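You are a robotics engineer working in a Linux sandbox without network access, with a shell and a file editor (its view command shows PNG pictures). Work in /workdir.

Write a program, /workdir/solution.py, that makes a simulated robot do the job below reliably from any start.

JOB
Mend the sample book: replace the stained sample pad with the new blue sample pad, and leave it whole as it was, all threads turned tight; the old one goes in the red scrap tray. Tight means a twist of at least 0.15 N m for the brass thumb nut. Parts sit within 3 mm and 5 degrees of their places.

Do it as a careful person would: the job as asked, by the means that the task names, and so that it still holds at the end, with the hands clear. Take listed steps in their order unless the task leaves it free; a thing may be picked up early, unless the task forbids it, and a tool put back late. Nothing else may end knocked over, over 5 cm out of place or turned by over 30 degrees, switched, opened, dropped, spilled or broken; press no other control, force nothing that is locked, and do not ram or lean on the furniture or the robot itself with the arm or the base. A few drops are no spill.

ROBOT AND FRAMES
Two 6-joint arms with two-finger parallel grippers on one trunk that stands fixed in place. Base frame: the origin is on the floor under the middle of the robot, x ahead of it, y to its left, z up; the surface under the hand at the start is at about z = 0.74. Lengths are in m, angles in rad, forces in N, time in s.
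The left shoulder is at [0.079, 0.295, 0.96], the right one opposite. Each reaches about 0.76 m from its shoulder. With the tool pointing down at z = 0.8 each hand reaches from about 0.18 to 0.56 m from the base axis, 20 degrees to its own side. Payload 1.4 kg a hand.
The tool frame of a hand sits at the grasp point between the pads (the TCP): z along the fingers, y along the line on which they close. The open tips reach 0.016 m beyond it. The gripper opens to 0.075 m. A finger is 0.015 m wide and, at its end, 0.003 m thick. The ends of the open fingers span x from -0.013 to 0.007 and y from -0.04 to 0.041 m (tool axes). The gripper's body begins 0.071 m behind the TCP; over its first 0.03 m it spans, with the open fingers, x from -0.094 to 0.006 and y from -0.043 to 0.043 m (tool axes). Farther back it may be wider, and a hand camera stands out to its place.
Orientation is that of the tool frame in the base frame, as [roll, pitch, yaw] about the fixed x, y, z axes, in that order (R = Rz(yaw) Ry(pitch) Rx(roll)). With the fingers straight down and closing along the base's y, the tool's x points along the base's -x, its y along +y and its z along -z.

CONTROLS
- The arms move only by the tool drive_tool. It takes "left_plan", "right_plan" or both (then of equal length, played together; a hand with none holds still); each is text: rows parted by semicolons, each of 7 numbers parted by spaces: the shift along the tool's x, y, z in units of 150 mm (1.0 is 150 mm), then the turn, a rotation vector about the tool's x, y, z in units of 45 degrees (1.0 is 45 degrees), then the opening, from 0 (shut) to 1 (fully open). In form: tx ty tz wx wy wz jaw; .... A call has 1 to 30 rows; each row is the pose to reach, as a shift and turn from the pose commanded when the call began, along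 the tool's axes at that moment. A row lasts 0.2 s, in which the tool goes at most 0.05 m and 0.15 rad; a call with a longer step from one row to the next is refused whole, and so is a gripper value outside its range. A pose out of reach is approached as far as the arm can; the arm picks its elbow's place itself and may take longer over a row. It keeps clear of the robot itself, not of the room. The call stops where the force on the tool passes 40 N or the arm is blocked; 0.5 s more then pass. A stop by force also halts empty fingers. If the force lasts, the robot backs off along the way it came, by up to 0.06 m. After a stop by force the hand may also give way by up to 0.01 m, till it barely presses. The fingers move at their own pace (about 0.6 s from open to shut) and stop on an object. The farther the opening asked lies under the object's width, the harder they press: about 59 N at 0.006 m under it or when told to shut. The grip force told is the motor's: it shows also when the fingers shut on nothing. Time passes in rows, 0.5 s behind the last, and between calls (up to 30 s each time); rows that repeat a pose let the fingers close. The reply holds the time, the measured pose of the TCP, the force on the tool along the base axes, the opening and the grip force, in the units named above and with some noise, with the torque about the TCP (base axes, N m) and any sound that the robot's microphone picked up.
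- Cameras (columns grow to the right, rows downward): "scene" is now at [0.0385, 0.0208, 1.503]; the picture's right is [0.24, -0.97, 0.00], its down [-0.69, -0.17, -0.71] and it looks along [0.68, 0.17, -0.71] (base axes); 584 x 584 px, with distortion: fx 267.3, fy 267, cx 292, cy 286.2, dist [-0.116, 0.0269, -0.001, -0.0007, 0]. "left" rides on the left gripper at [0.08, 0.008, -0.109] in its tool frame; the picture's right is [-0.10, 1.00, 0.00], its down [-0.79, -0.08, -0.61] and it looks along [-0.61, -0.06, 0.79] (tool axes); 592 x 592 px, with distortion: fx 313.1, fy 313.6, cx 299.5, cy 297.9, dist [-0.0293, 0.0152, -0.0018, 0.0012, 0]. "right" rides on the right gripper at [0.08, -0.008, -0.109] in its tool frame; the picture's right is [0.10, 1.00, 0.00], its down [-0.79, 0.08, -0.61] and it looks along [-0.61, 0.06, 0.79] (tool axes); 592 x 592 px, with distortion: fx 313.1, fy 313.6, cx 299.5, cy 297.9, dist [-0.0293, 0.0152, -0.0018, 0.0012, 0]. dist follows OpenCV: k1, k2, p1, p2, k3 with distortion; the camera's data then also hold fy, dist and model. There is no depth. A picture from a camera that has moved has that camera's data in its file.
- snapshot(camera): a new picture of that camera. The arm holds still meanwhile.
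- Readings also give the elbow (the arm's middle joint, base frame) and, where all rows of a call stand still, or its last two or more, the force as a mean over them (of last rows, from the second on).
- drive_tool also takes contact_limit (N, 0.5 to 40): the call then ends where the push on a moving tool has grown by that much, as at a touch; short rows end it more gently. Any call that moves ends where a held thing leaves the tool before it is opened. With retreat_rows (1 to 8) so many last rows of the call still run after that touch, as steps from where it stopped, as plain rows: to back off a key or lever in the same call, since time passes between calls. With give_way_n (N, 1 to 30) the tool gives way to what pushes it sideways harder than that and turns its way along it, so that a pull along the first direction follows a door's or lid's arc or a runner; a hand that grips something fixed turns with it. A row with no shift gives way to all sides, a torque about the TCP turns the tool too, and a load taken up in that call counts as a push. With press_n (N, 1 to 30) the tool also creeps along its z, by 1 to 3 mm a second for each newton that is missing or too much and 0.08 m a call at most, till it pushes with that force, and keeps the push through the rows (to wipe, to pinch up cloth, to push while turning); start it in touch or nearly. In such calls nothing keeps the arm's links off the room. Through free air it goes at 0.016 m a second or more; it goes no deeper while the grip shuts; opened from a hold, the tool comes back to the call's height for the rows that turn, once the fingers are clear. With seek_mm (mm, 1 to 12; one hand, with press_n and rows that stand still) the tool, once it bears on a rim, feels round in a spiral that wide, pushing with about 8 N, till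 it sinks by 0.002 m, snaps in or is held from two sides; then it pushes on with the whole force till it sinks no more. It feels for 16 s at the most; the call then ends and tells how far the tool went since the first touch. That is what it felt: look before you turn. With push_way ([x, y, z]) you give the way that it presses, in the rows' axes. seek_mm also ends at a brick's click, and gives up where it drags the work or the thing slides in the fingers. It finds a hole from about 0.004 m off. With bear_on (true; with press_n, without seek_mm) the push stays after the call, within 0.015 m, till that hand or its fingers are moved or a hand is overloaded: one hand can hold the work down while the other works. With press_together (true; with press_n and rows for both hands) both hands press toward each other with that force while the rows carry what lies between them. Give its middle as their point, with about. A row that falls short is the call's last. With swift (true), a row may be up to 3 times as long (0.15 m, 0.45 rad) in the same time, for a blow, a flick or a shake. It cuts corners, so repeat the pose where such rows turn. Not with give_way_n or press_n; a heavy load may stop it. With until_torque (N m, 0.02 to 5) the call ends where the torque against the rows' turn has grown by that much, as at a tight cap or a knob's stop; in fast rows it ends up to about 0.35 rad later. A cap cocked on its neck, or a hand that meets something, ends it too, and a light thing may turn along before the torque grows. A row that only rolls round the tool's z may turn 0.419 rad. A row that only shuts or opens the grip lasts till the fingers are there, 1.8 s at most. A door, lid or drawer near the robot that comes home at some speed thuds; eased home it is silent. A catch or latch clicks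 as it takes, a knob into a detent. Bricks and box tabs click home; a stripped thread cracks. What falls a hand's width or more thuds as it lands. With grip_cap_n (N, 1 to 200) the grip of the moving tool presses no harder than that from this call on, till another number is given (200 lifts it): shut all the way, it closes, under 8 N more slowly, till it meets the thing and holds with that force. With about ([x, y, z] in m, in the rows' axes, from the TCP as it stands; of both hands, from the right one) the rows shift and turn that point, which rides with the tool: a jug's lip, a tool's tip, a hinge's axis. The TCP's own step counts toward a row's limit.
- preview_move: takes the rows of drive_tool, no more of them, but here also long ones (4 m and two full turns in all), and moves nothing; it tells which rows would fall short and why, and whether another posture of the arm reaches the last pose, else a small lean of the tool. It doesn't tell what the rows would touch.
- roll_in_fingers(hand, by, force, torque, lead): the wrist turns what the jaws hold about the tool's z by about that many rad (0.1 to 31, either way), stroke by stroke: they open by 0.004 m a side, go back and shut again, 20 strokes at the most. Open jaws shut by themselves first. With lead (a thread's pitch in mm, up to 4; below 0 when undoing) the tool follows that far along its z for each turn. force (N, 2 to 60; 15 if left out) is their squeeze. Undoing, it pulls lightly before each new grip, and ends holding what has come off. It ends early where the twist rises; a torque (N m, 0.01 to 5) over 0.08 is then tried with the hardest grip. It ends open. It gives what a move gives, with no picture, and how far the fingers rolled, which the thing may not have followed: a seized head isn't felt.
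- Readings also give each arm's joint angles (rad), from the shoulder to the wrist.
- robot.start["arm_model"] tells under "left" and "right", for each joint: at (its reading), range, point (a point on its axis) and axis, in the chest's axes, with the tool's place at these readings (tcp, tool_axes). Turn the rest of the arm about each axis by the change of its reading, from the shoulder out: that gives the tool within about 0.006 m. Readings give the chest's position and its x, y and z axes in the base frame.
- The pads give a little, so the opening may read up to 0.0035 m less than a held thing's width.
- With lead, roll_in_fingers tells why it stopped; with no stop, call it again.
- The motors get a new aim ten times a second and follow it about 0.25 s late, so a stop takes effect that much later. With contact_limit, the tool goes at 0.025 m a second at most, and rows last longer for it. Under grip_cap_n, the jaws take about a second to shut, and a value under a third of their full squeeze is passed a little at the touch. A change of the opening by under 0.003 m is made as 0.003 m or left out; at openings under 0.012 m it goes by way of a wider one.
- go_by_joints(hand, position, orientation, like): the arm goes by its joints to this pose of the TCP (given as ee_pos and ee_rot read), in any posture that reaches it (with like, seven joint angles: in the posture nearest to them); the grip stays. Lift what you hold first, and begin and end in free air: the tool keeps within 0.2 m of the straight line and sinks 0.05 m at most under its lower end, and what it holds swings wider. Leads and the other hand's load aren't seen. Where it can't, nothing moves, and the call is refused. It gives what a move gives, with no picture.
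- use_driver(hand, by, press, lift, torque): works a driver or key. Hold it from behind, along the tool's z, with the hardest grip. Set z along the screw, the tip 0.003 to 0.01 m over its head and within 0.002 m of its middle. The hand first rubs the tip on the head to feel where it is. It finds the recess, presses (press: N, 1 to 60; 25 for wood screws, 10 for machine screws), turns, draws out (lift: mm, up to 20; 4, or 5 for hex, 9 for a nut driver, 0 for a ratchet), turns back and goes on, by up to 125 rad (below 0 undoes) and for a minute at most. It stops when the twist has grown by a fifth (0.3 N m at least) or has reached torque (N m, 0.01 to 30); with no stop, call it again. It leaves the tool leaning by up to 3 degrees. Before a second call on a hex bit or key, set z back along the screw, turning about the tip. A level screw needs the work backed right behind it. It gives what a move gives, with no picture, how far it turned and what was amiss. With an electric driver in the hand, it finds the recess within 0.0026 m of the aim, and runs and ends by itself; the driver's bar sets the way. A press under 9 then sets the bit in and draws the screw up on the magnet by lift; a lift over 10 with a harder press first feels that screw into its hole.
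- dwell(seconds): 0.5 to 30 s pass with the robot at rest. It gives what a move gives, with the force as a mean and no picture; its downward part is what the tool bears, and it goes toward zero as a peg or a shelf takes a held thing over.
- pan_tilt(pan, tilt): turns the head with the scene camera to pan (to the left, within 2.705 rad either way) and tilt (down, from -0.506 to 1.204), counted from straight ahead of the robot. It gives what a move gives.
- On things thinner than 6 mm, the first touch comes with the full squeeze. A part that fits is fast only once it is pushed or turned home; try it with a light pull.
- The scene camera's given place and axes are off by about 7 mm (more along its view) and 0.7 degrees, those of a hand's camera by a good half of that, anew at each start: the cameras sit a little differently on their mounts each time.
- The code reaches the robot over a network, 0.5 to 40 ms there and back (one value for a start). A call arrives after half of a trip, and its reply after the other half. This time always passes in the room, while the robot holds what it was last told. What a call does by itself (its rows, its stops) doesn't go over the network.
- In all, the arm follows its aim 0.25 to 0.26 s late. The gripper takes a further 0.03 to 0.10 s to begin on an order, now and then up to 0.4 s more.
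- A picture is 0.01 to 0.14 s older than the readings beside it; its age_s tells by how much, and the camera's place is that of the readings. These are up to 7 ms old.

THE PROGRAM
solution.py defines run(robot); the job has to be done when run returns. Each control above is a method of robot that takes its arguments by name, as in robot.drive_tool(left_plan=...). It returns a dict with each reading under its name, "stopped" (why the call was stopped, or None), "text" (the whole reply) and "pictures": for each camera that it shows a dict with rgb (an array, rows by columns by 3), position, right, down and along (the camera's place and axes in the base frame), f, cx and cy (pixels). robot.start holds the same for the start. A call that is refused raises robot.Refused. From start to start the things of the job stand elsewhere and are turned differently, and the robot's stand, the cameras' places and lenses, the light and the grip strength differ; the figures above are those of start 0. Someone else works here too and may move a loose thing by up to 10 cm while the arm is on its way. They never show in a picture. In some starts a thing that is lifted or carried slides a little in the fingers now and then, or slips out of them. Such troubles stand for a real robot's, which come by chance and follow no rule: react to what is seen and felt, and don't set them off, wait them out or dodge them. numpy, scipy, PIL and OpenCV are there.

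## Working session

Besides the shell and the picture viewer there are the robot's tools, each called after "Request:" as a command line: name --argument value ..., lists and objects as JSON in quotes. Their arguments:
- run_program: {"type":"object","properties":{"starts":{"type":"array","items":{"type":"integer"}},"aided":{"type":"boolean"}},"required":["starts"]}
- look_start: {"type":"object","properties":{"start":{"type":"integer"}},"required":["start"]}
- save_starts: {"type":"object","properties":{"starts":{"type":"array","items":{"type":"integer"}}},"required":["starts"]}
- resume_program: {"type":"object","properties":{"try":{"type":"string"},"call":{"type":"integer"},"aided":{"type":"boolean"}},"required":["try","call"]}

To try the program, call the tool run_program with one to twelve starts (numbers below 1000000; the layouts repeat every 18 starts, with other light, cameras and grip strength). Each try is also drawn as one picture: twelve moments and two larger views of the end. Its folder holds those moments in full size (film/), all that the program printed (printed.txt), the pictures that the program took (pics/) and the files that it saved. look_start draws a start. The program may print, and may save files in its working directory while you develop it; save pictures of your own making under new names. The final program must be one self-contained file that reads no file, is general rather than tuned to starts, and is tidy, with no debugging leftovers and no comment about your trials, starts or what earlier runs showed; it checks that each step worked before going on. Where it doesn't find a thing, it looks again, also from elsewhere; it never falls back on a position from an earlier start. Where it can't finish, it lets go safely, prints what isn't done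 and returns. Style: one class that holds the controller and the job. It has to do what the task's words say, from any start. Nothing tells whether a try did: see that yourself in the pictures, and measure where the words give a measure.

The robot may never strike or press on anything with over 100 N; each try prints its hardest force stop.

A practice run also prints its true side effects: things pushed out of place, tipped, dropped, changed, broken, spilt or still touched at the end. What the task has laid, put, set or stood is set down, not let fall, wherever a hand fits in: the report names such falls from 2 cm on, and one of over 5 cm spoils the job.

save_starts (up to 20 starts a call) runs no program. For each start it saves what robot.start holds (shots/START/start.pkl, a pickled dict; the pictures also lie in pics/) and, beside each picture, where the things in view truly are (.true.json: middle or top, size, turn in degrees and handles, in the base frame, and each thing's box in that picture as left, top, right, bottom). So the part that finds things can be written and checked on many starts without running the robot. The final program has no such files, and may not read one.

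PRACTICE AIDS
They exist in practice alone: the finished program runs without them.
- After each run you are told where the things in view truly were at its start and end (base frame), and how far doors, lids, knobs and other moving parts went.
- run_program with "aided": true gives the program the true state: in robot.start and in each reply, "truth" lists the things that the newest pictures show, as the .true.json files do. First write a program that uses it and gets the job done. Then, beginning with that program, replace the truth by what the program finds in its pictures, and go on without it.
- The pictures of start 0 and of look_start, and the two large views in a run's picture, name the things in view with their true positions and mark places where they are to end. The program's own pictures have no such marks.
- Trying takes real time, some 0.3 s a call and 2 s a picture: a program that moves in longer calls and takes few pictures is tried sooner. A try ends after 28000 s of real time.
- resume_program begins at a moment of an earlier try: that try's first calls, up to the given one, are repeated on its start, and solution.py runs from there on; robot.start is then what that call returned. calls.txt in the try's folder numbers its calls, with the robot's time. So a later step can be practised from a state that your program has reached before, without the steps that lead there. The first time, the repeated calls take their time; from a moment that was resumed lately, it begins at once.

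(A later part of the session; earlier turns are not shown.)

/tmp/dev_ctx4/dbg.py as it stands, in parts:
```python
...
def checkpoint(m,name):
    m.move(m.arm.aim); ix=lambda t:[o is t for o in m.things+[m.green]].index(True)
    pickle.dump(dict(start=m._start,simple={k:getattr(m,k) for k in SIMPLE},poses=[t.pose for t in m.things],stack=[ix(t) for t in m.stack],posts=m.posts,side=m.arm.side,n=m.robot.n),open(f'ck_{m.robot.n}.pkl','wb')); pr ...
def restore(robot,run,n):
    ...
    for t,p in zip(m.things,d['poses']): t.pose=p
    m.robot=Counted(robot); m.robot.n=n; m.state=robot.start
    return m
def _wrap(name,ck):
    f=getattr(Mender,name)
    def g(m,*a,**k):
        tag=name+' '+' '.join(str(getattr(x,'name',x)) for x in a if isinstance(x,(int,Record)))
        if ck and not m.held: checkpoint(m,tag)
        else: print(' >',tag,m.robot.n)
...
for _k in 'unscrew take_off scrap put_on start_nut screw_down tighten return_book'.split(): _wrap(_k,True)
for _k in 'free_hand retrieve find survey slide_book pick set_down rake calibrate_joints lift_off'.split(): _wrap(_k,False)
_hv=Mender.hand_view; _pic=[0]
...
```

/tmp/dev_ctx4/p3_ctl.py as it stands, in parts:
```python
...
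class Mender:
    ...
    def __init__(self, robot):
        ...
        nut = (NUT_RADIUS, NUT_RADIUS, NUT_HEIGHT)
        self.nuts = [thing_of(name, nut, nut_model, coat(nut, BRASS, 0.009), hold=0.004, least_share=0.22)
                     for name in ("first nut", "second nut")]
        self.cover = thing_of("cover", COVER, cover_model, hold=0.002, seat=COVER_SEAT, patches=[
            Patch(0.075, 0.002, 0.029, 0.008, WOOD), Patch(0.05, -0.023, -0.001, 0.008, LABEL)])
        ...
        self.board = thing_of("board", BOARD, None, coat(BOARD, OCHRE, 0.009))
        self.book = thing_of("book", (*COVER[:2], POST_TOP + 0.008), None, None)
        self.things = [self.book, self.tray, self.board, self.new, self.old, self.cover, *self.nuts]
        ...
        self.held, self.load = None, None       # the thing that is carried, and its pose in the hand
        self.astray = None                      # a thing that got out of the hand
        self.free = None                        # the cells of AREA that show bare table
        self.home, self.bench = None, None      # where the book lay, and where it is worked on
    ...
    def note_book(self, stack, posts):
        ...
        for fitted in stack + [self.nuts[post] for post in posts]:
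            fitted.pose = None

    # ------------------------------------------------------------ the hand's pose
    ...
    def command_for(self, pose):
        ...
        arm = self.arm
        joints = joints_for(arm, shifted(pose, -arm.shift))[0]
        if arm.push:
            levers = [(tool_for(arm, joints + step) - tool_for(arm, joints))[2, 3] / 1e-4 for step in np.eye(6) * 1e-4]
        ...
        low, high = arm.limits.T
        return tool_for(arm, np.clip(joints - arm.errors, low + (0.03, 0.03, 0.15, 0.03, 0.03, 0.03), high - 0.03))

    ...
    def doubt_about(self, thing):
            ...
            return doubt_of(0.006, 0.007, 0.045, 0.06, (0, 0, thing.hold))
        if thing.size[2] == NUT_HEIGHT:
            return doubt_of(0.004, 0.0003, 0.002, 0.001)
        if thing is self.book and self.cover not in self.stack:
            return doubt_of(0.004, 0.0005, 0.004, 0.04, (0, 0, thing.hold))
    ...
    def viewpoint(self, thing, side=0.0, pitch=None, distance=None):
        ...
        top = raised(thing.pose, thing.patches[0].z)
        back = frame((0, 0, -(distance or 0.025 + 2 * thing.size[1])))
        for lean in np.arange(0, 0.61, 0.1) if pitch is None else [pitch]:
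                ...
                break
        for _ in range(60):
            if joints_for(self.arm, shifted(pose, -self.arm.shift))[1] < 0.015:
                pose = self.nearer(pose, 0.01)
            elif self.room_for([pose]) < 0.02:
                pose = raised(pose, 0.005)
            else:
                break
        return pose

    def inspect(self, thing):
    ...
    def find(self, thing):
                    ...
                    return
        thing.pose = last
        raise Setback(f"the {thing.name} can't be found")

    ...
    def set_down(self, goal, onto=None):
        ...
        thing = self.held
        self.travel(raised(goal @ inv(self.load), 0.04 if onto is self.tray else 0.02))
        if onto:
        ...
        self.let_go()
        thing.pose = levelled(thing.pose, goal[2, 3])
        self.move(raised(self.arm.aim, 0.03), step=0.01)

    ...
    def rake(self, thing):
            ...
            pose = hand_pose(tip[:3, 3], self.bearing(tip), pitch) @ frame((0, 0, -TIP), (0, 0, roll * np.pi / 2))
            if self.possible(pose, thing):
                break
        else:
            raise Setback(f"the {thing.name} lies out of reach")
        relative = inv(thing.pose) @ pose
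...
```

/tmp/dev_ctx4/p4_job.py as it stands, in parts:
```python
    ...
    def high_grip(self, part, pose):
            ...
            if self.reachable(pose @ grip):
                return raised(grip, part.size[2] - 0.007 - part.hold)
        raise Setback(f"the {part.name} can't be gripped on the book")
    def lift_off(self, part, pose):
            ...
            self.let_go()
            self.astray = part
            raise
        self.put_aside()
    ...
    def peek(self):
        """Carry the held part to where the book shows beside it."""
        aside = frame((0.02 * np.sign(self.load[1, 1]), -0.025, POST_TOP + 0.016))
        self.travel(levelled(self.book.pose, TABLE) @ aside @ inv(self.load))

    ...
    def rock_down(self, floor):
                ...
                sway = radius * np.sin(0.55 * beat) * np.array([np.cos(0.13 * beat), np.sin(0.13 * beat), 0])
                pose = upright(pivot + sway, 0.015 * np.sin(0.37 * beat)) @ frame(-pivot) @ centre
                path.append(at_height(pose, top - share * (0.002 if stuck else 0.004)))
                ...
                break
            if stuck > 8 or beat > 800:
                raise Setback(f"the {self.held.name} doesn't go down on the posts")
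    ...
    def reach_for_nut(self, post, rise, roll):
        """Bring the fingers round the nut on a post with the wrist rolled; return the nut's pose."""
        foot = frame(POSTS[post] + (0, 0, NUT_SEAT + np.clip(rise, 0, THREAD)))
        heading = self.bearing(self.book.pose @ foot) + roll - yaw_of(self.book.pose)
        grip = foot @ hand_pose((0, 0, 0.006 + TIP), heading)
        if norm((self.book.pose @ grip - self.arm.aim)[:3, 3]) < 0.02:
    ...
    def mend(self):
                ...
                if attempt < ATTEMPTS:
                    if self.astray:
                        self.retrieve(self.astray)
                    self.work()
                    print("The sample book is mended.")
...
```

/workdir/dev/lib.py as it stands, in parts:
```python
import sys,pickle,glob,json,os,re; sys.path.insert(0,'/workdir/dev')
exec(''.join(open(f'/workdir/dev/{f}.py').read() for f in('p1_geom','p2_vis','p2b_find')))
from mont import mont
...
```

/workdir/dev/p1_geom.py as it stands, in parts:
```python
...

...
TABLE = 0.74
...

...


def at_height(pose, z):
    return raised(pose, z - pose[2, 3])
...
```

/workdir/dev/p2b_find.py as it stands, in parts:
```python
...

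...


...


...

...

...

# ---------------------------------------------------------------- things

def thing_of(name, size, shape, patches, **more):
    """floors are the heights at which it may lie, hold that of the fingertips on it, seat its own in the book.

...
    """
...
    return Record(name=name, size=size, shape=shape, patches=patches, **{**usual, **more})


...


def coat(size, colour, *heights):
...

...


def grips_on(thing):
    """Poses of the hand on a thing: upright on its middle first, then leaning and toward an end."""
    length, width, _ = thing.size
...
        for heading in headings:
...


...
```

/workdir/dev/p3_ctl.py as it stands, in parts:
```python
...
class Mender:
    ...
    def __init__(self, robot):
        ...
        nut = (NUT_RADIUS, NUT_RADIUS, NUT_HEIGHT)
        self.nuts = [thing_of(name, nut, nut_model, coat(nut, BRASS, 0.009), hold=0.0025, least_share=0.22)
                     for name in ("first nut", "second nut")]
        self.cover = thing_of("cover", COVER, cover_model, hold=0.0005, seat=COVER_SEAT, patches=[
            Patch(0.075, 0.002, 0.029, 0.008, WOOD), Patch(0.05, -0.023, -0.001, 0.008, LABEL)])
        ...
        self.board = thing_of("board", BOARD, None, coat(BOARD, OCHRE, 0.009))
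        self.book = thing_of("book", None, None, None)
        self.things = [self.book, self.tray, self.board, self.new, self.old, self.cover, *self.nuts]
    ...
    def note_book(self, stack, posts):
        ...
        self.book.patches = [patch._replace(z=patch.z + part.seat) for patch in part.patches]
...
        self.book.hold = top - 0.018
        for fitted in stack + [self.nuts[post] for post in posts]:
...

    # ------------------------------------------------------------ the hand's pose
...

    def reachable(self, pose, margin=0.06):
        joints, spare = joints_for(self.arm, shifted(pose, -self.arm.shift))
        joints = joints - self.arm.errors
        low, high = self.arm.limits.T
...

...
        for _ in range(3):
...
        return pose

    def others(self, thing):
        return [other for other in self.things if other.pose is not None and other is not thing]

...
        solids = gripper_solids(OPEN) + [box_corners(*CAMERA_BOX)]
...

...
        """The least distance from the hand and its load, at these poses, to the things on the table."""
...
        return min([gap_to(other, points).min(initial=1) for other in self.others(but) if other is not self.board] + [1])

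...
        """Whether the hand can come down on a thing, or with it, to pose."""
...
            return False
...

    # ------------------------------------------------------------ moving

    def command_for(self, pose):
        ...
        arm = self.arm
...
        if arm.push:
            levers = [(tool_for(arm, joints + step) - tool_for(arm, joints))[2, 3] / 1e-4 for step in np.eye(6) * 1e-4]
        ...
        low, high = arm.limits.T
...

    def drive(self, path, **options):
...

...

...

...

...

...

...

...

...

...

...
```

View /tmp/a.png

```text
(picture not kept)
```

```bash
cd /workdir; cp -r dev /tmp/dev_ctx4; mkdir -p dev/old/ctx4; cp dev/p*.py dev/old/ctx4/; cd dev; python3 - <<'E'
from ed import *
# ---------------- geometry
sub('p1_geom','ATTEMPTS = 14','ATTEMPTS = 24')
sub('p1_geom','''def at_height(pose, z):''','''def withdrawn(hand, by):
    """A hand's pose raised as steeply as is possible without moving along the line of its jaws."""
    up = (0, 0, 1) - hand[2, 1] * hand[:3, 1]
    return shifted(hand, by * up / norm(up))


def at_height(pose, z):''')
# ---------------- finding
sub('p2b_find','''

# ---------------------------------------------------------------- things
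''','''

def skin_of(size):
    """Points on a slab or a nut, counted from its middle, with normals as long as the areas they stand for."""
    counts = (12, 5, 2) if size[0] > size[1] else (4, 4, 3)
    ticks = [(np.arange(count) + 0.5) / count * 2 - 1 for count in counts]
    half, points, normals = np.array(size) * (1, 1, 0.5), [], []
    for axis, side in product(range(3), (1, -1)):
        face = np.array(list(product(*ticks[:axis], [side], *ticks[axis + 1:])))
        normal = np.tile(side * np.eye(3)[axis], (len(face), 1))
        if size[0] == size[1]:
            face[:, :2] *= (np.abs(face[:, :2]).max(1) / norm(face[:, :2], axis=1))[:, None]
            face, normal = (face, normal) if axis == 2 else (face * (1, 1, 0.8), face * (0.8, 0.8, 0))
        points.append(face * half)
        normals.append(normal * 4 * half.prod() / half[axis] / len(face))
    return np.vstack(points), np.vstack(normals)


def silhouette(view, thing):
    """From -1 to 1, how much each pixel has the colours of a thing; 0 where nothing is seen."""
    seen = np.pad(view.hidden[3:-3, 3:-3] == 0, 3)
    colours = tints(cv2.GaussianBlur(view.rgb, (0, 0), 1.5), seen)
    like = np.max([likeness(colours, patch.colour) for patch in thing.patches], 0)
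    return cv2.GaussianBlur((2 * like - 1) * seen, (0, 0), 1.5 + 50 * thing.size[0]) * seen


def fit_solid(views, thing, places):
    """The pose, any way up and near one of places, that best fills a thing's silhouettes, and how well (up to 1)."""
    masks, (points, normals) = [silhouette(view, thing) for view in views], skin_of(thing.size)

    def covered(turns, middles):
        spots, gain, total = points @ turns.transpose(0, 2, 1) + middles[:, None], 0, 0
        for view, mask in zip(views, masks):
            rays = (view.pose[:3, 3] - middles)[:, None] @ turns - points
            areas = (rays * normals).sum(-1).clip(0) / norm(rays, axis=-1) ** 3
            gain, total = gain + (areas * sample(mask, project(view, spots))).sum(1), total + areas.sum(1)
        return gain - 50 * total * (TABLE - 0.002 - spots[..., 2].min(1)).clip(0), total

    chance, count = np.random.default_rng(0), 160
    odds = np.exp(3 * sum(sample(mask, project(view, places[:, None]))[:, 0] for view, mask in zip(views, masks)))
    middles = places[chance.choice(len(places), count, p=odds / odds.sum())]
    turns = Rotation.from_euler("xyz", chance.uniform(-1, 1, (count, 3)) * (1.6, 0.3, np.pi)).as_matrix()
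    gains = covered(turns, middles)[0]
    for beat, scale in enumerate(np.geomspace(1, 0.04, 200)):
        sway = chance.normal(0, 0.012 * scale, (2, count, 3))
        tried = (turns @ Rotation.from_rotvec(sway[0] / np.take(thing.size, (1, 0, 0))).as_matrix(), middles + sway[1])
        gain = covered(*tried)[0]
        better = gain > gains
        turns[better], middles[better], gains[better] = tried[0][better], tried[1][better], gain[better]
        if beat % 20 == 19:
            fittest = np.tile(np.argsort(-gains)[:count // 2], 2)
            turns, middles, gains = turns[fittest], middles[fittest], gains[fittest]
    pose = frame(middles[0], Rotation.from_matrix(turns[0]).as_rotvec()) @ frame((0, 0, -thing.size[2] / 2))
    return pose, gains[0] / covered(turns[:1], middles[:1])[1][0]


def shows_hole(view, pose):
    """Whether the upper face of a nut at pose has a dark middle."""
    x, y = np.mgrid[-8:8.1:0.5, -8:8.1:0.5] / 1000
    light = sample(view.rgb, project(view, np.stack([x, y, np.full_like(x, NUT_HEIGHT)], -1), pose)).mean(-1)
    closed = cv2.morphologyEx(light, cv2.MORPH_CLOSE, cv2.getStructuringElement(cv2.MORPH_ELLIPSE, (15, 15)))
    darkness = cv2.blur(1 - light / (closed + 1), (5, 5))[np.hypot(x, y) < 0.004].max()
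    print(f'    hole {darkness:.2f}')  #DBG
    return darkness > 0.3


# ---------------------------------------------------------------- things
''')
fn('p2b_find','thing_of','''
def thing_of(name, size, shape, patches, **more):
    """floors are the heights at which it may lie, hold that of the fingertips on it, seat its own in the book.

    A thing is astray when it may have fallen, and so may lie anywhere and any way up.
    """
    usual = dict(pose=None, astray=False, floors=(0.0,), hold=0.001, seat=PAD_SEAT, least_share=0.4)
    return Record(name=name, size=size, shape=shape, patches=patches, **{**usual, **more})


def turned_over(thing, pose):
    return pose @ frame((0, 0, thing.size[2]), (0, np.pi, 0))
''')
fn('p2b_find','grips_on','''
def grips_on(thing):
    """Poses of the hand on a thing: upright on its middle first, then leaning and toward an end."""
    length, width, _ = thing.size
    offsets, headings = ((0, 0.02, 0.04, 0.057), (0, 4)) if length > width else ((0,), (0, -1, 1, -2, 2, -3, 3, 4))
    for pitch, offset in sorted(product((0, 0.2, 0.38, 0.55, 0.7), offsets), key=lambda pair: pair[0] + 11 * pair[1]):
        height = thing.hold + TIP * np.cos(pitch) + 0.006 * np.sin(pitch)
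        for heading in headings:
            yield upright((0, 0, 0), heading * np.pi / 4) @ hand_pose((-offset, 0, height), 0, pitch)


def grips_round(nut):
    """Poses of the hand, with its jaws level, on a nut that stands on its rim or lies upside down."""
    headings = [heading for heading in np.arange(12) * FLAT if abs((nut.pose @ upright((0, 0, 0), heading))[2, 1]) < 0.2]
    for pitch, heading in product(np.pi / 18 * np.arange(-18, 18), headings):
        yield hand_pose((0, 0, NUT_HEIGHT / 2), heading, pitch) @ frame((-0.001, 0, 0.004 - TIP))
''')
# ---------------- controller
sub('p3_ctl','''hold=0.004, least_share=0.22)''','''hold=0.0025, least_share=0.22)''')
sub('p3_ctl','''cover_model, hold=0.002, seat''','''cover_model, hold=0.0005, seat''')
sub('p3_ctl','''        self.astray = None                      # a thing that got out of the hand
''','')
sub('p3_ctl','''thing_of("book", (*COVER[:2], POST_TOP + 0.008), None, None)''','''thing_of("book", None, None, None)''')
sub('p3_ctl','''        self.book.hold = top - 0.018
''','''        self.book.size = (*COVER[:2], NUT_SEAT + NUT_HEIGHT + 0.002 if posts else POST_TOP)
        self.book.hold = top - 0.018
''')
sub('p3_ctl','''            fitted.pose = None
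''','''            fitted.pose, fitted.astray = None, False
''')
fn('p3_ctl','reachable','''
    def reachable(self, pose, margin=0.06):
        joints, spare = joints_for(self.arm, shifted(pose, -self.arm.shift))
        joints = joints - self.arm.errors
        low, high = self.arm.limits.T
        return spare > 0.006 + margin / 10 and (joints > low + margin).all() and (joints < high - margin).all()

    def within_reach(self, pose, spare):
        """A pose drawn in until the arm has reach to spare: with the elbow straight, its readings can't be trusted."""
        for _ in range(3):
            pose = self.nearer(pose, max(0, spare - joints_for(self.arm, shifted(pose, -self.arm.shift))[1]))
        return pose
''')
fn('p3_ctl','room_for','''
    def bulk(self):
        """Points that fill the hand and its load."""
        solids = gripper_solids(OPEN) + [box_corners(*CAMERA_BOX)]
        return points_in(solids + ([apply(self.load, corners_of(self.held))] if self.held else gripper_solids(0)))

    def room_for(self, poses, but=None, bulk=None):
        """The least distance from the hand and its load, at these poses, to the things on the table."""
        bulk = self.bulk() if bulk is None else bulk
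        points = np.vstack([apply(pose, bulk) for pose in poses])
        points = points[points[:, 2] < TABLE + 0.12]
        return min([gap_to(other, points).min(initial=1) for other in self.others(but) if other is not self.board] + [1])
''')
fn('p3_ctl','possible','''
    def possible(self, pose, thing, opening=None):
        """Whether the hand can come down on a thing, or with it, to pose."""
        if not (self.reachable(pose) and self.reachable(raised(pose, 0.02))):
            return False
        solids = gripper_solids(min(OPEN, 2 * thing.size[1] + 0.021) if opening is None else opening)
        bulk = points_in(solids + [box_corners(*CAMERA_BOX)])
        spare = apply(pose, bulk)[:, 2] - TABLE + np.where(bulk[:, 2] > -0.03, 0.008, -0.004)   # fingertips may touch
        return spare.min() > 0 and self.room_for([pose, withdrawn(pose, 0.015)], thing, bulk) > 0.004
''')
sub('p3_ctl','''        joints = joints_for(arm, shifted(pose, -arm.shift))[0]
        if arm.push:''','''        joints = joints_for(arm, shifted(self.within_reach(pose, 0.009), -arm.shift))[0]
        if arm.push:''')
sub('p3_ctl','''low + (0.03, 0.03, 0.15, 0.03, 0.03, 0.03), high''','''low + 0.03, high''')
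sub('p3_ctl','''                arm.sent, arm.aim, arm.push = self.reading(), self.hand(), 0.0
                raise Setback(f"the {arm.side} arm stopped short: {self.state['stopped'] or 'it was held back'}")
        arm.aim = path[-1]
        if self.held and self.read("opening") < self.held.size[1]:
            self.astray, self.held = self.held, None
            self.astray.pose = levelled(self.hand() @ self.load, TABLE)
            raise Setback(f"the {self.astray.name} slipped out of the fingers")
''','''                arm.sent, arm.aim, arm.push = self.reading(), self.hand(), 0.0
                reason, self.state = self.state["stopped"], self.robot.dwell(seconds=1)
                self.check_load()
                raise Setback(f"the {arm.side} arm stopped short: {reason or 'it was held back'}")
        arm.aim = path[-1]
        self.check_load()

    def check_load(self):
        thing = self.held
        if thing and self.read("opening") < thing.size[1]:
            thing.pose, thing.astray, self.held = self.hand() @ self.load, True, None
            raise Setback(f"the {thing.name} slipped out of the fingers")
''')
sub('p3_ctl','''    def settle(self, goal''','''    def skim(self, *corners):
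        """A path past corners on which the hand and its load just clear the table and the things on it."""
        line = [corners[0]] + [pose for a, b in zip(corners, corners[1:]) for pose in self.path(a, b, 0.012)]
        bulk, heights = self.bulk(), []
        for pose in line:
            points = apply(pose, bulk)
            ground = np.max([top_under(other, points) for other in self.others(None)], 0)
            heights.append(pose[2, 3] + (ground + 0.015 - points[:, 2]).max())
        return [at_height(pose, max(heights[max(0, index - 1):index + 2])) for index, pose in enumerate(line)]

    def carry(self, goal):
        """Take the load to goal by the lowest of several ways."""
        start, way = self.arm.aim, (goal - self.arm.aim)[:3, 3]
        line = self.path(start, goal)
        aside = np.cross(way, (0, 0, 1)) / 3
        vias = [shifted(goal, -way), shifted(start, way)] + [shifted(line[len(line) // 2], by) for by in (aside, -aside)]
        routes = [self.skim(start, goal)] + [self.skim(start, via, goal) for via in vias if self.reachable(via)
                                             and sample(self.inland(0.09), cells_of(via[None, :3, 3]))[0]]
        route = min(routes, key=lambda route: sum((pose @ self.load)[2, 3] - TABLE for pose in route))
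        self.move(route[0], *route, route[-1], goal, step=0.0125)

    def settle(self, goal''')
sub('p2b_find','''def grips_on(thing):''','''def top_under(thing, points):
    """For each point, the height of a thing if that is under it or close by, else the table's."""
    base = inv(levelled(thing.pose, 0))
    corners, points = apply(base @ thing.pose, corners_of(thing)), apply(base, points)
    over = ((points > corners.min(0) - 0.012) & (points < corners.max(0) + 0.012))[:, :2].all(1)
    return np.where(over, corners[:, 2].max(), TABLE)


def grips_on(thing):''')
fn('p3_ctl','view_past_load','''
    def view_past_load(self):
        """A picture that also tells how the held thing sits in the fingers now."""
        view, thing = self.hand_view(), self.held
        play = np.array([0.003, 0.001, 0.001, 0.003, 0.04, 0.01])
        doubts = [doubt_of(0.002, 0.0003, 0.002, 0.001)] if thing in self.nuts else [
            np.diag(play ** 2), np.diag((play * (2.5, 1, 5, 1, 2.5, 1)) ** 2)]
        fits = [fit_edges(view, view.hand @ self.load, thing.shape, doubt) for doubt in doubts]
        fit = fits[-1] if fits[-1].share > fits[0].share + 0.04 else fits[0]
        if fit.share < 0.7 * thing.least_share:
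            raise Setback(f"the {thing.name} has shifted in the fingers")
        self.load = inv(view.hand) @ fit.pose
        view.hidden |= hull_mask(view, fit.pose, [corners_of(thing)])
        return view
''')
sub('p3_ctl','''        if thing.size[2] == NUT_HEIGHT:
            return doubt_of(0.004, 0.0003, 0.002, 0.001)
''','''        if thing in self.nuts:
            return doubt_of(0.004, 0.0003, 0.002, 0.001)
        if thing is self.tray:
            return doubt_of(0.012, 0.002, 0.01, 0.05)
''')
sub('p3_ctl','''    def viewpoint(self, thing''','''    def make_out(self, thing, views):
        """Find a thing that is astray near its last place, in pictures from several sides; False if it isn't there."""
        grid = grid_over(thing.pose[:2, 3, None] + (-0.18, 0.18))[::2, ::2]
        places = np.vstack([grid[self.places_for(thing, grid)] + (0, 0, z) for z in np.arange(0.007, 0.09, 0.008)])
        pose, fill = fit_solid(views, thing, places)
        print('    solid', thing.name, f'{fill:.2f}', (apply(pose, (0, 0, thing.size[2] / 2)) * 1e3).round(1), f'{np.degrees(yaw_of(pose)):.0f} {np.degrees(tilt_of(pose)):.0f}'); keep_views(self, thing, views, places)  #DBG
        if fill < 0.35:
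            return False
        if pose[2, 2] < 0:
            pose = turned_over(thing, pose)
        if thing in self.nuts:
            thing.pose = self.resting_nut(thing, pose, views)
            return True
        doubt = doubt_of(0.004, 0.004, 0.08, 0.04)
        fits = [[fit_edges(view, pose @ upright((0, 0, 0), yaw), thing.shape, doubt) for view in views] for yaw in (0, np.pi)]
        fit = max(max(fits, key=lambda group: sum(fit.count for fit in group)), key=lambda fit: fit.share * fit.count)
        if fit.share > thing.least_share:
            thing.pose = fit.pose
        return fit.share > thing.least_share

    def resting_nut(self, nut, pose, views):
        """From a nut's rough pose, the one in which it lies upright, upside down or on its rim."""
        middle, axis = apply(pose, (0, 0, NUT_HEIGHT / 2)), pose[:3, 2]
        if axis[2] < 0.5:
            axis = axis if axis @ nut.pose[:3, 2] > 0 else -axis
            yaw, tilt = np.arctan2(axis[1], axis[0]), np.pi / 2
        else:
            level = upright(middle - (0, 0, NUT_HEIGHT / 2), 0)
            yaw, tilt = 0, np.pi * (sum(shows_hole(view, level) for view in views) > 1)
        return upright(middle, yaw) @ frame(turn=(0, tilt, 0)) @ frame((0, 0, -NUT_HEIGHT / 2))

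    def viewpoint(self, thing''')
sub('p3_ctl','''0.025 + 2 * thing.size[1])))''','''0.025 + (3 if thing.astray else 2) * thing.size[1])))''')
sub('p3_ctl','''        for _ in range(60):
            if joints_for(self.arm, shifted(pose, -self.arm.shift))[1] < 0.015:
                pose = self.nearer(pose, 0.01)
            elif self.room_for([pose]) < 0.02:
                pose = raised(pose, 0.005)
            else:
                break
        return pose
''','''        pose = self.within_reach(pose, 0.02)
        while self.room_for([pose]) < 0.02:
            pose = self.within_reach(raised(pose, 0.005), 0.02)
        return pose
''')
fn('p3_ctl','inspect','''
    def look_at(self, thing, side=0.0):
        self.travel(self.viewpoint(thing, side))
        if self.arm.jaw < OPEN:
            self.set_jaws(OPEN)
        return self.hand_view()

    def inspect(self, thing):
        for _ in range(3):
            before = thing.pose
            if thing.astray:
                found = self.make_out(thing, [self.look_at(thing, side) for side in (-1.5, 0, 1.5)])
            else:
                found = self.recognise(thing, self.look_at(thing))
            if apart(before, thing.pose) < 0.04:
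                break
        return found
''')
fn('p3_ctl','places_for','''
    def inland(self, margin):
        """The cells of AREA that lie on the table, farther than margin from its edge."""
        table = cv2.fillConvexPoly(self.free.copy(), cv2.convexHull(cv2.findNonZero(self.free)), 1)
        return (cv2.distanceTransform(table, cv2.DIST_L2, 5) * CELL > margin).astype(np.uint8)

    def places_for(self, thing, grid):
        """The cells of a grid that lie on the table, and not where a thing of the same colour is."""
        allowed = sample(self.inland(0), cells_of(grid)) > 0
        if thing is self.old and self.board.pose is not None:
            allowed &= gap_to(self.board, grid) > 0.005
        if thing in self.nuts:
            taken = [nut.pose[:3, 3] for nut in self.nuts if nut in self.others(thing)]
            for place in taken + [apply(self.book.pose, POSTS[post]) for post in self.posts]:
                allowed &= norm((grid - place)[..., :2], axis=-1) > 0.02
        return allowed
''')
fn('p3_ctl','choose_grip','''
    def choose_grip(self, thing, goals, grips=grips_on):
        """The first grip that the hand can take and bring to one of goals, with that goal; or None."""
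        for grip in grips(thing):
            if self.possible(thing.pose @ grip, thing):
                for goal in goals:
                    if self.possible(goal @ grip, thing) and self.reachable(raised(goal @ grip, 0.04)):
                        return grip, goal
        return None
''')
fn('p3_ctl','reach_for','''
    def reach_for(self, thing, grip, width):
        """Come down on a thing, correcting by sight, until it is between the fingers."""
        above = withdrawn(thing.pose @ grip, 0.03)
        if apart(self.arm.aim, above) > 0.012 or norm(twist(inv(self.arm.aim) @ above)[3:]) > 0.3:
            self.travel(above)
        self.arm.jaw = min(OPEN, width + 0.021)
        for _ in range(3):
            if tilt_of(thing.pose) < 1.2:
                self.track(thing)
            goal = thing.pose @ grip
            if norm((goal - self.hand())[:3, 3]) < 0.002:
                break
            if (self.hand() - goal)[2, 3] > 0.012:
                self.move(withdrawn(goal, norm((self.arm.aim - goal)[:3, 3])), goal, step=0.008)
            self.settle(goal)
        if (self.hand() - goal)[2, 3] > 0.005 + 0.01 * abs(goal[2, 1]):
            raise Setback(f"the fingers didn't get down to the {thing.name}")
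''')
fn('p3_ctl','pick','''
    def pick(self, thing, grip):
        """Lift a thing a little, and see that it sits well in the fingers."""
        self.close_on(thing, grip, 2 * thing.size[1])
        place = thing.pose
        self.take_up(thing, place)
        before = self.load
        self.move(raised(self.arm.aim, 0.018), step=0.006)
        if tilt_of(place) < 1.2:
            self.view_past_load()
        if tilt_of(place) < 0.1 and (self.load - before)[2, 3] > 0.004:
            self.set_down(place)
            raise Setback(f"the {thing.name} slid toward the fingertips")
''')
sub('p3_ctl','''        self.travel(raised(goal @ inv(self.load), 0.04 if onto is self.tray else 0.02))''','''        self.carry(raised(goal @ inv(self.load), 0.04 if onto is self.tray else 0.015))''')
sub('p3_ctl','''        thing.pose = levelled(thing.pose, goal[2, 3])
        self.move(raised(self.arm.aim, 0.03), step=0.01)''','''        thing.pose = shifted(goal, (thing.pose - goal)[:3, 3] * (1, 1, 0))
        self.move(raised(self.arm.aim, 0.035), step=0.01)''')
sub('p3_ctl','''            if self.possible(pose, thing):
                break
        else:
            raise Setback(f"the {thing.name} lies out of reach")''','''            if self.possible(pose, thing, 0):
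                break
        else:
            raise Setback(f"the {thing.name} lies out of reach")''')
fn('p3_ctl','plan_carry','''
    def drag_clear(self, thing):
        """Press the shut fingers on a thing and draw it away from what hems it in; False if they can't get at it."""
        body = apply(thing.pose, points_in([corners_of(thing)]))
        tip = apply(thing.pose, (0, 0, thing.size[2] / 2))
        tip[2] = min(tip[2] + thing.size[2] / 2 / max(abs(thing.pose[2, 2]), 0.01), body[:, 2].max())
        poses = (hand_pose(tip, self.bearing(frame(tip)) + roll, pitch) @ frame((0, 0, -TIP))
                 for pitch, roll in product((0, 0.3), (0, 1, -1, 1.9, -1.9)))
        pose = next((pose for pose in poses if self.possible(pose, thing, 0)), None)
        if pose is None:
            return False

        def merit(by):
            room = sum(min(0.04, self.room_for([frame(share * by)], thing, body)) for share in (0.3, 1))
            return room - 0.1 * norm(tip + by - self.ahead(self.bearing(pose) / 2, 0.33))

        by = max((apply(upright((0, 0, 0), way), (0.035, 0, 0)) for way in np.arange(24) * np.pi / 12), key=merit)
        self.travel(raised(pose, 0.025))
        self.set_jaws(0)
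        self.go(raised(pose, 0.002))
        self.move(raised(self.arm.aim, -0.002))
        self.bear_down(5)
        for _ in range(3):
            self.move(at_height(shifted(self.arm.aim, 0.45 * by), self.hand()[2, 3]), step=0.003)
            show(self, '   drag')  #DBG
        self.move(self.hand(), step=0.005)
        self.bear_down(0)
        self.move(raised(self.arm.aim, 0.04), step=0.008)
        thing.pose = shifted(thing.pose, by)
        return True

    def plan_carry(self, thing, goals):
        """Find a thing, bring it where it can be gripped, and choose a grip and one of the poses that goals() gives."""
        for _ in range(6):
            self.find(thing)
            choice = self.choose_grip(thing, goals())
            if choice:
                return choice
            if not self.drag_clear(thing):
                self.rake(thing)
        raise Setback(f"the {thing.name} can't be gripped where it lies")
''')
sub('p3_ctl','''        thing.pose = last
''','''        thing.pose, thing.astray = last, thing not in (self.book, self.tray) and not thing.astray
''')
# ---------------- job
sub('p4_job','part.size[2] - 0.007 - part.hold','part.size[2] - 0.0088 - part.hold')
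sub('p4_job','''            self.astray = part
''','''            part.astray = True
''')
sub('p4_job','''        self.travel(levelled(self.book.pose, TABLE) @ aside @ inv(self.load))''','''        self.carry(levelled(self.book.pose, TABLE) @ aside @ inv(self.load))''')
sub('p4_job','''-0.025, POST_TOP + 0.016))''','''-0.022, POST_TOP + 0.015))''')
sub('p4_job','''pose = upright(pivot + sway, 0.015 * np.sin(0.37 * beat)) @ frame(-pivot) @ centre''','''turn = (0, 0, 0.015 * np.sin(0.37 * beat)) + min(stuck, 2) * 0.012 * np.sin(0.2 * beat) * centre[:3, 1]
                pose = frame(pivot + sway, turn) @ frame(-pivot) @ centre''')
sub('p4_job','if stuck > 8 or beat > 800','if stuck > 14 or beat > 1000')
sub('p4_job','''        foot = frame(POSTS[post] + (0, 0, NUT_SEAT + np.clip(rise, 0, THREAD)))
''','''        rise = np.clip(rise, 0, THREAD)
        foot = frame(POSTS[post] + (0, 0, NUT_SEAT + rise))
''')
sub('p4_job','hand_pose((0, 0, 0.006 + TIP), heading)','hand_pose((0, 0, 0.006 - 0.7 * rise + TIP), heading)')
fn('p4_job','free_hand','''
    def free_hand(self):
        """Lay down or let go of what is in the fingers, rise, and tell the robot exactly where to be."""
        arm = self.arm
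        if self.held:
            self.held.astray = True
            self.put_aside()
        self.let_go()
        self.move(withdrawn(arm.aim, max(0, TABLE + 0.1 - arm.aim[2, 3])), step=0.01)
        self.park()
        with suppress(self.robot.Refused):
            self.state = self.robot.go_by_joints(
                hand=arm.side, position=arm.sent[:3, 3].tolist(), like=self.read("joint angles"),
                orientation=Rotation.from_matrix(arm.sent[:3, :3]).as_euler("xyz").tolist())
        self.set_jaws(OPEN)
''')
fn('p4_job','retrieve','''
    def is_back_on(self, part):
        """Whether a part that was astray sits on the posts; if so, it counts as in the book."""
        place = inv(self.book.pose) @ part.pose
        if part in self.nuts:
            post = self.nuts.index(part)
            if apart(place, frame(POSTS[post])) < 0.003 and place[2, 3] < POST_TOP - 0.001 and tilt_of(place) < 0.1:
                self.note_book(self.stack, self.posts | {post})
        elif norm(place[:3, 3] - (0, 0, part.seat)) < 0.003 and norm(twist(place)[3:]) < 0.06:
            self.note_book(self.stack + [part], ())
        return not part.astray

    def retrieve(self, part):
        """Find a part that is astray, and regrip it until it lies on the table the right way up."""
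        for _ in range(8):
            self.find(part)
            if self.is_back_on(part):
                return
            tilt, height = tilt_of(part.pose), part.pose[2, 3] - TABLE
            if tilt < 0.06 and min(abs(height - floor) for floor in part.floors) < 0.005:
                part.pose = levelled(part.pose, TABLE + min(part.floors, key=lambda floor: abs(height - floor)))
                part.astray = False
                return
            choice = self.righting_grip(part) if tilt > 1.2 and part in self.nuts else self.choose_grip(
                part, self.rest_spots(part))
            if choice:
                self.pick(part, choice[0])
                self.set_down(choice[1])
            elif not self.drag_clear(part):
                self.rake(part)
        raise Setback(f"the {part.name} can't be laid flat")

    def righting_grip(self, nut):
        """A grip on a nut that isn't upright, and a pose from which it settles as near upright as may be."""
        spots = self.rest_spots(nut)[:48]
        for tilt in (0.15, 0.35, np.pi / 2 + 0.2, np.pi / 2 + 0.3, np.pi):
            height = NUT_RADIUS * np.sin(tilt) + NUT_HEIGHT / 2 * abs(np.cos(tilt)) - 0.001
            attitude = frame((0, 0, height), (0, tilt, 0)) @ frame((0, 0, -NUT_HEIGHT / 2))
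            choice = self.choose_grip(nut, [spot @ attitude for spot in spots], grips_round)
            if choice:
                return choice
        return None
''')
sub('p4_job','''                    if self.astray:
                        self.retrieve(self.astray)
                    self.work()''','''                    self.work()''')
sub('p4_job','''            self.get_ready()
        if self.new''','''            self.get_ready()
        for thing in self.things:
            if thing.astray:
                self.retrieve(thing)
        if self.new''')
E
grep -n "in self.nuts\|in self.stack\|in self.others\|not in (" p3_ctl.py p4_job.py | wc -l
```

```text
20
```

```bash
cd /workdir/dev; python3 - <<'E'
from ed import *
sub('p3_ctl','''        thing.pose, thing.astray = last, thing not in (self.book, self.tray) and not thing.astray
''','''        thing.pose = None if last is None else levelled(last, TABLE)
        thing.astray = not thing.astray and thing not in (self.book, self.tray)     # look the other way next time
''')
sub('p3_ctl','''        if not (self.reachable(pose) and self.reachable(raised(pose, 0.02))):''','''        if not (pose[2, 2] < -0.45 and self.reachable(pose) and self.reachable(raised(pose, 0.02))):''')
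sub('p4_job','''    def roll_nut(self''','''    def shut_on_nut(self, post, force):
        try:
            self.shut_on(2 * NUT_RADIUS, force)
        except Setback:
            self.note_book(self.stack, self.posts - {post})
            self.nuts[post].pose, self.nuts[post].astray = self.book.pose @ frame(POSTS[post] + (0, 0, NUT_SEAT)), True
            raise

    def roll_nut(self''')
sub('p4_job','self.shut_on(2 * NUT_RADIUS, 30)','self.shut_on_nut(post, 30)')
sub('p4_job','''        self.shut_on(2 * NUT_RADIUS)
''','''        self.shut_on_nut(post, 200)
''')
open('dbg.py','a').write('''_kv=[0]
def keep_views(m,thing,views,places):
    _kv[0]+=1; key={'first nut':'brass','second nut':'brass','cover':'front'}.get(thing.name,thing.name[:4])
    T=[t for t in m.state.get('truth',[]) if t['name'].startswith(key) and 'centre' in t]
    print('      solid%d truth'%_kv[0],[([round(c*1e3) for c in t['centre']],t['yaw'],t['tilt']) for t in T])
    pickle.dump(dict(views=[Record(**{**vars(v),'rgb':None,'hidden':cv2.imencode('.png',v.hidden)[1]}) for v in views],name=thing.name,size=thing.size,patches=[tuple(p) for p in thing.patches],pose=thing.pose,places=places.astype(np.float32),truth=T),open(f'solid{_kv[0]}.pkl','wb'))
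DROPS=0; _rng=np.random.default_rng(); _left={}
_carry=Mender.carry
def carry(m,goal):
    """practice: let the load fall somewhere on the way"""
    key=(m.held.name,_stage[0]); _left.setdefault(key,DROPS)
    if _left[key]<=0: return _carry(m,goal)
    real=m.drive
    def fake(path,**o):
        del m.drive
        h=np.array([(p@m.load)[2,3]-TABLE for p in path]); step=norm(np.diff([p[:3,3] for p in [m.arm.aim]+path],axis=0),axis=1)
        w=(h>0.028)*step
        if w.sum()<0.02: return real(path,**o)
        _left[key]-=1; k=_rng.choice(len(path),p=w/w.sum()); thing=m.held; load=m.load; k0=max(0,k-3)
        if k0: real(path[:k0])
        m.held=None; m.arm.jaw=min(OPEN,2*thing.size[1]+.012)
        real(path[k0:k+2]); print('DROP',thing.name,((m.hand()@load)[:3,3]*1e3).round(),'book',(apply(inv(m.book.pose),(m.hand()@load)[:3,3])*1e3).round())
        m.arm.jaw=0; real([m.arm.aim]); m.held=thing; m.check_load(); raise Setback('practice drop was caught again')
    m.drive=fake
    return _carry(m,goal)
Mender.carry=carry
''')
sub('dbg',"        if ck and not m.held: checkpoint(m,tag)","        if ck: _stage[0]=tag\n        if (ck or name=='retrieve') and not m.held: checkpoint(m,tag)")
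sub('dbg',"def _wrap(name,ck):","_stage=['']\ndef _wrap(name,ck):")
sub('dbg',"rake calibrate_joints","rake drag_clear calibrate_joints")
sub('dbg',"poses=[t.pose for t in m.things],","poses=[t.pose for t in m.things],astray=[t.astray for t in m.things],")
sub('dbg',"    m.robot=Counted(robot); m.robot.n=n","    for t,a in zip(m.things,d.get('astray',())): t.astray=a\n    m.robot=Counted(robot); m.robot.n=n")
open('lib.py','a').write('''
def pics_of(run): return sorted([p for p in glob.glob(f'/workdir/runs/{run}/pics/*.png') if '/000_' not in p],key=lambda p:int(os.path.basename(p).split('_')[0]))
def load_solid(run,n):
    d=pickle.load(open(f'/workdir/runs/{run}/solid{n}.pkl','rb')); pics=pics_of(run)
    for v in d['views']: v.rgb=cv2.imread(pics[v.pic-1])[...,::-1].astype(np.float32); v.hidden=cv2.imdecode(v.hidden,0)
    shape={'cover':cover_model,'blue pad':blue_pad_model,'stained pad':pale_pad_model}.get(d['name'],nut_model)
    d['thing']=thing_of(d['name'],d['size'],shape,[Patch(*p) for p in d['patches']],pose=d['pose']); d['places']=d['places'].astype(float)
    return d
def draw_box(v,pose,size,half=110,S=1.4):
    im=np.ascontiguousarray((255*(v.rgb/255)**.8).astype(np.uint8)); x,y,z=size
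    c=project(v,np.array([0,0,z/2]),pose).clip(half,592-half).astype(int)
    im=cv2.resize(im[c[1]-half:c[1]+half,c[0]-half:c[0]+half],None,fx=S,fy=S)
    a=np.arange(12)*np.pi/6; ring=np.c_[x*np.cos(a),x*np.sin(a)] if x==y else np.array([[x,y],[-x,y],[-x,-y],[x,-y]])
    for h,col in((0,(255,0,255)),(z,(0,255,255))):
        cv2.polylines(im,[((project(v,np.c_[ring,np.full(len(ring),h)],pose)-c+half+.5)*S*16).astype(np.int32)],True,col,1,cv2.LINE_AA,4)
    return im
''')
E
cd ..; cat > /tmp/t.py <<'E'
exec(open('/workdir/dev/lib.py').read())
import time
ims=[]
for run,ns,th,at in (('027_start58',(167,169,172),thing_of('p',PAD,None,coat(PAD,OCHRE,0)),(.34,0)),('027_start59',(70,75),thing_of('n',(NUT_RADIUS,NUT_RADIUS,NUT_HEIGHT),None,coat(PAD,BRASS,0)),(.48,.5))):
    views=[load_fit(run,n)['view'] for n in ns]
    grid=grid_over(np.array(at)[:,None]+(-.1,.1))[::2,::2].reshape(-1,3)
    places=np.vstack([grid+(0,0,z) for z in np.arange(.007,.09,.008)])
    t=time.time(); P,f=fit_solid(views,th,places); print(time.time()-t,f,apply(P,(0,0,th.size[2]/2)),np.degrees(tilt_of(P)))
    if th.name=='n': [shows_hole(v,upright(apply(P,(0,0,.007))-(0,0,.007),0)) for v in views]
    ims+=[draw_box(v,P,th.size,*((50,6) if th.name=='n' else (200,1.5))) for v in views]
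mont(ims,scale=.6)
E
python3 /tmp/t.py
```

```text
1.9992947578430176 0.7375125190900546 [0.342 0.005 0.753] 21.9180772525026
0.6506857872009277 0.5292422010780179 [0.436 0.434 0.77 ] 150.58005243649458
    hole 0.34
    hole 0.89
```

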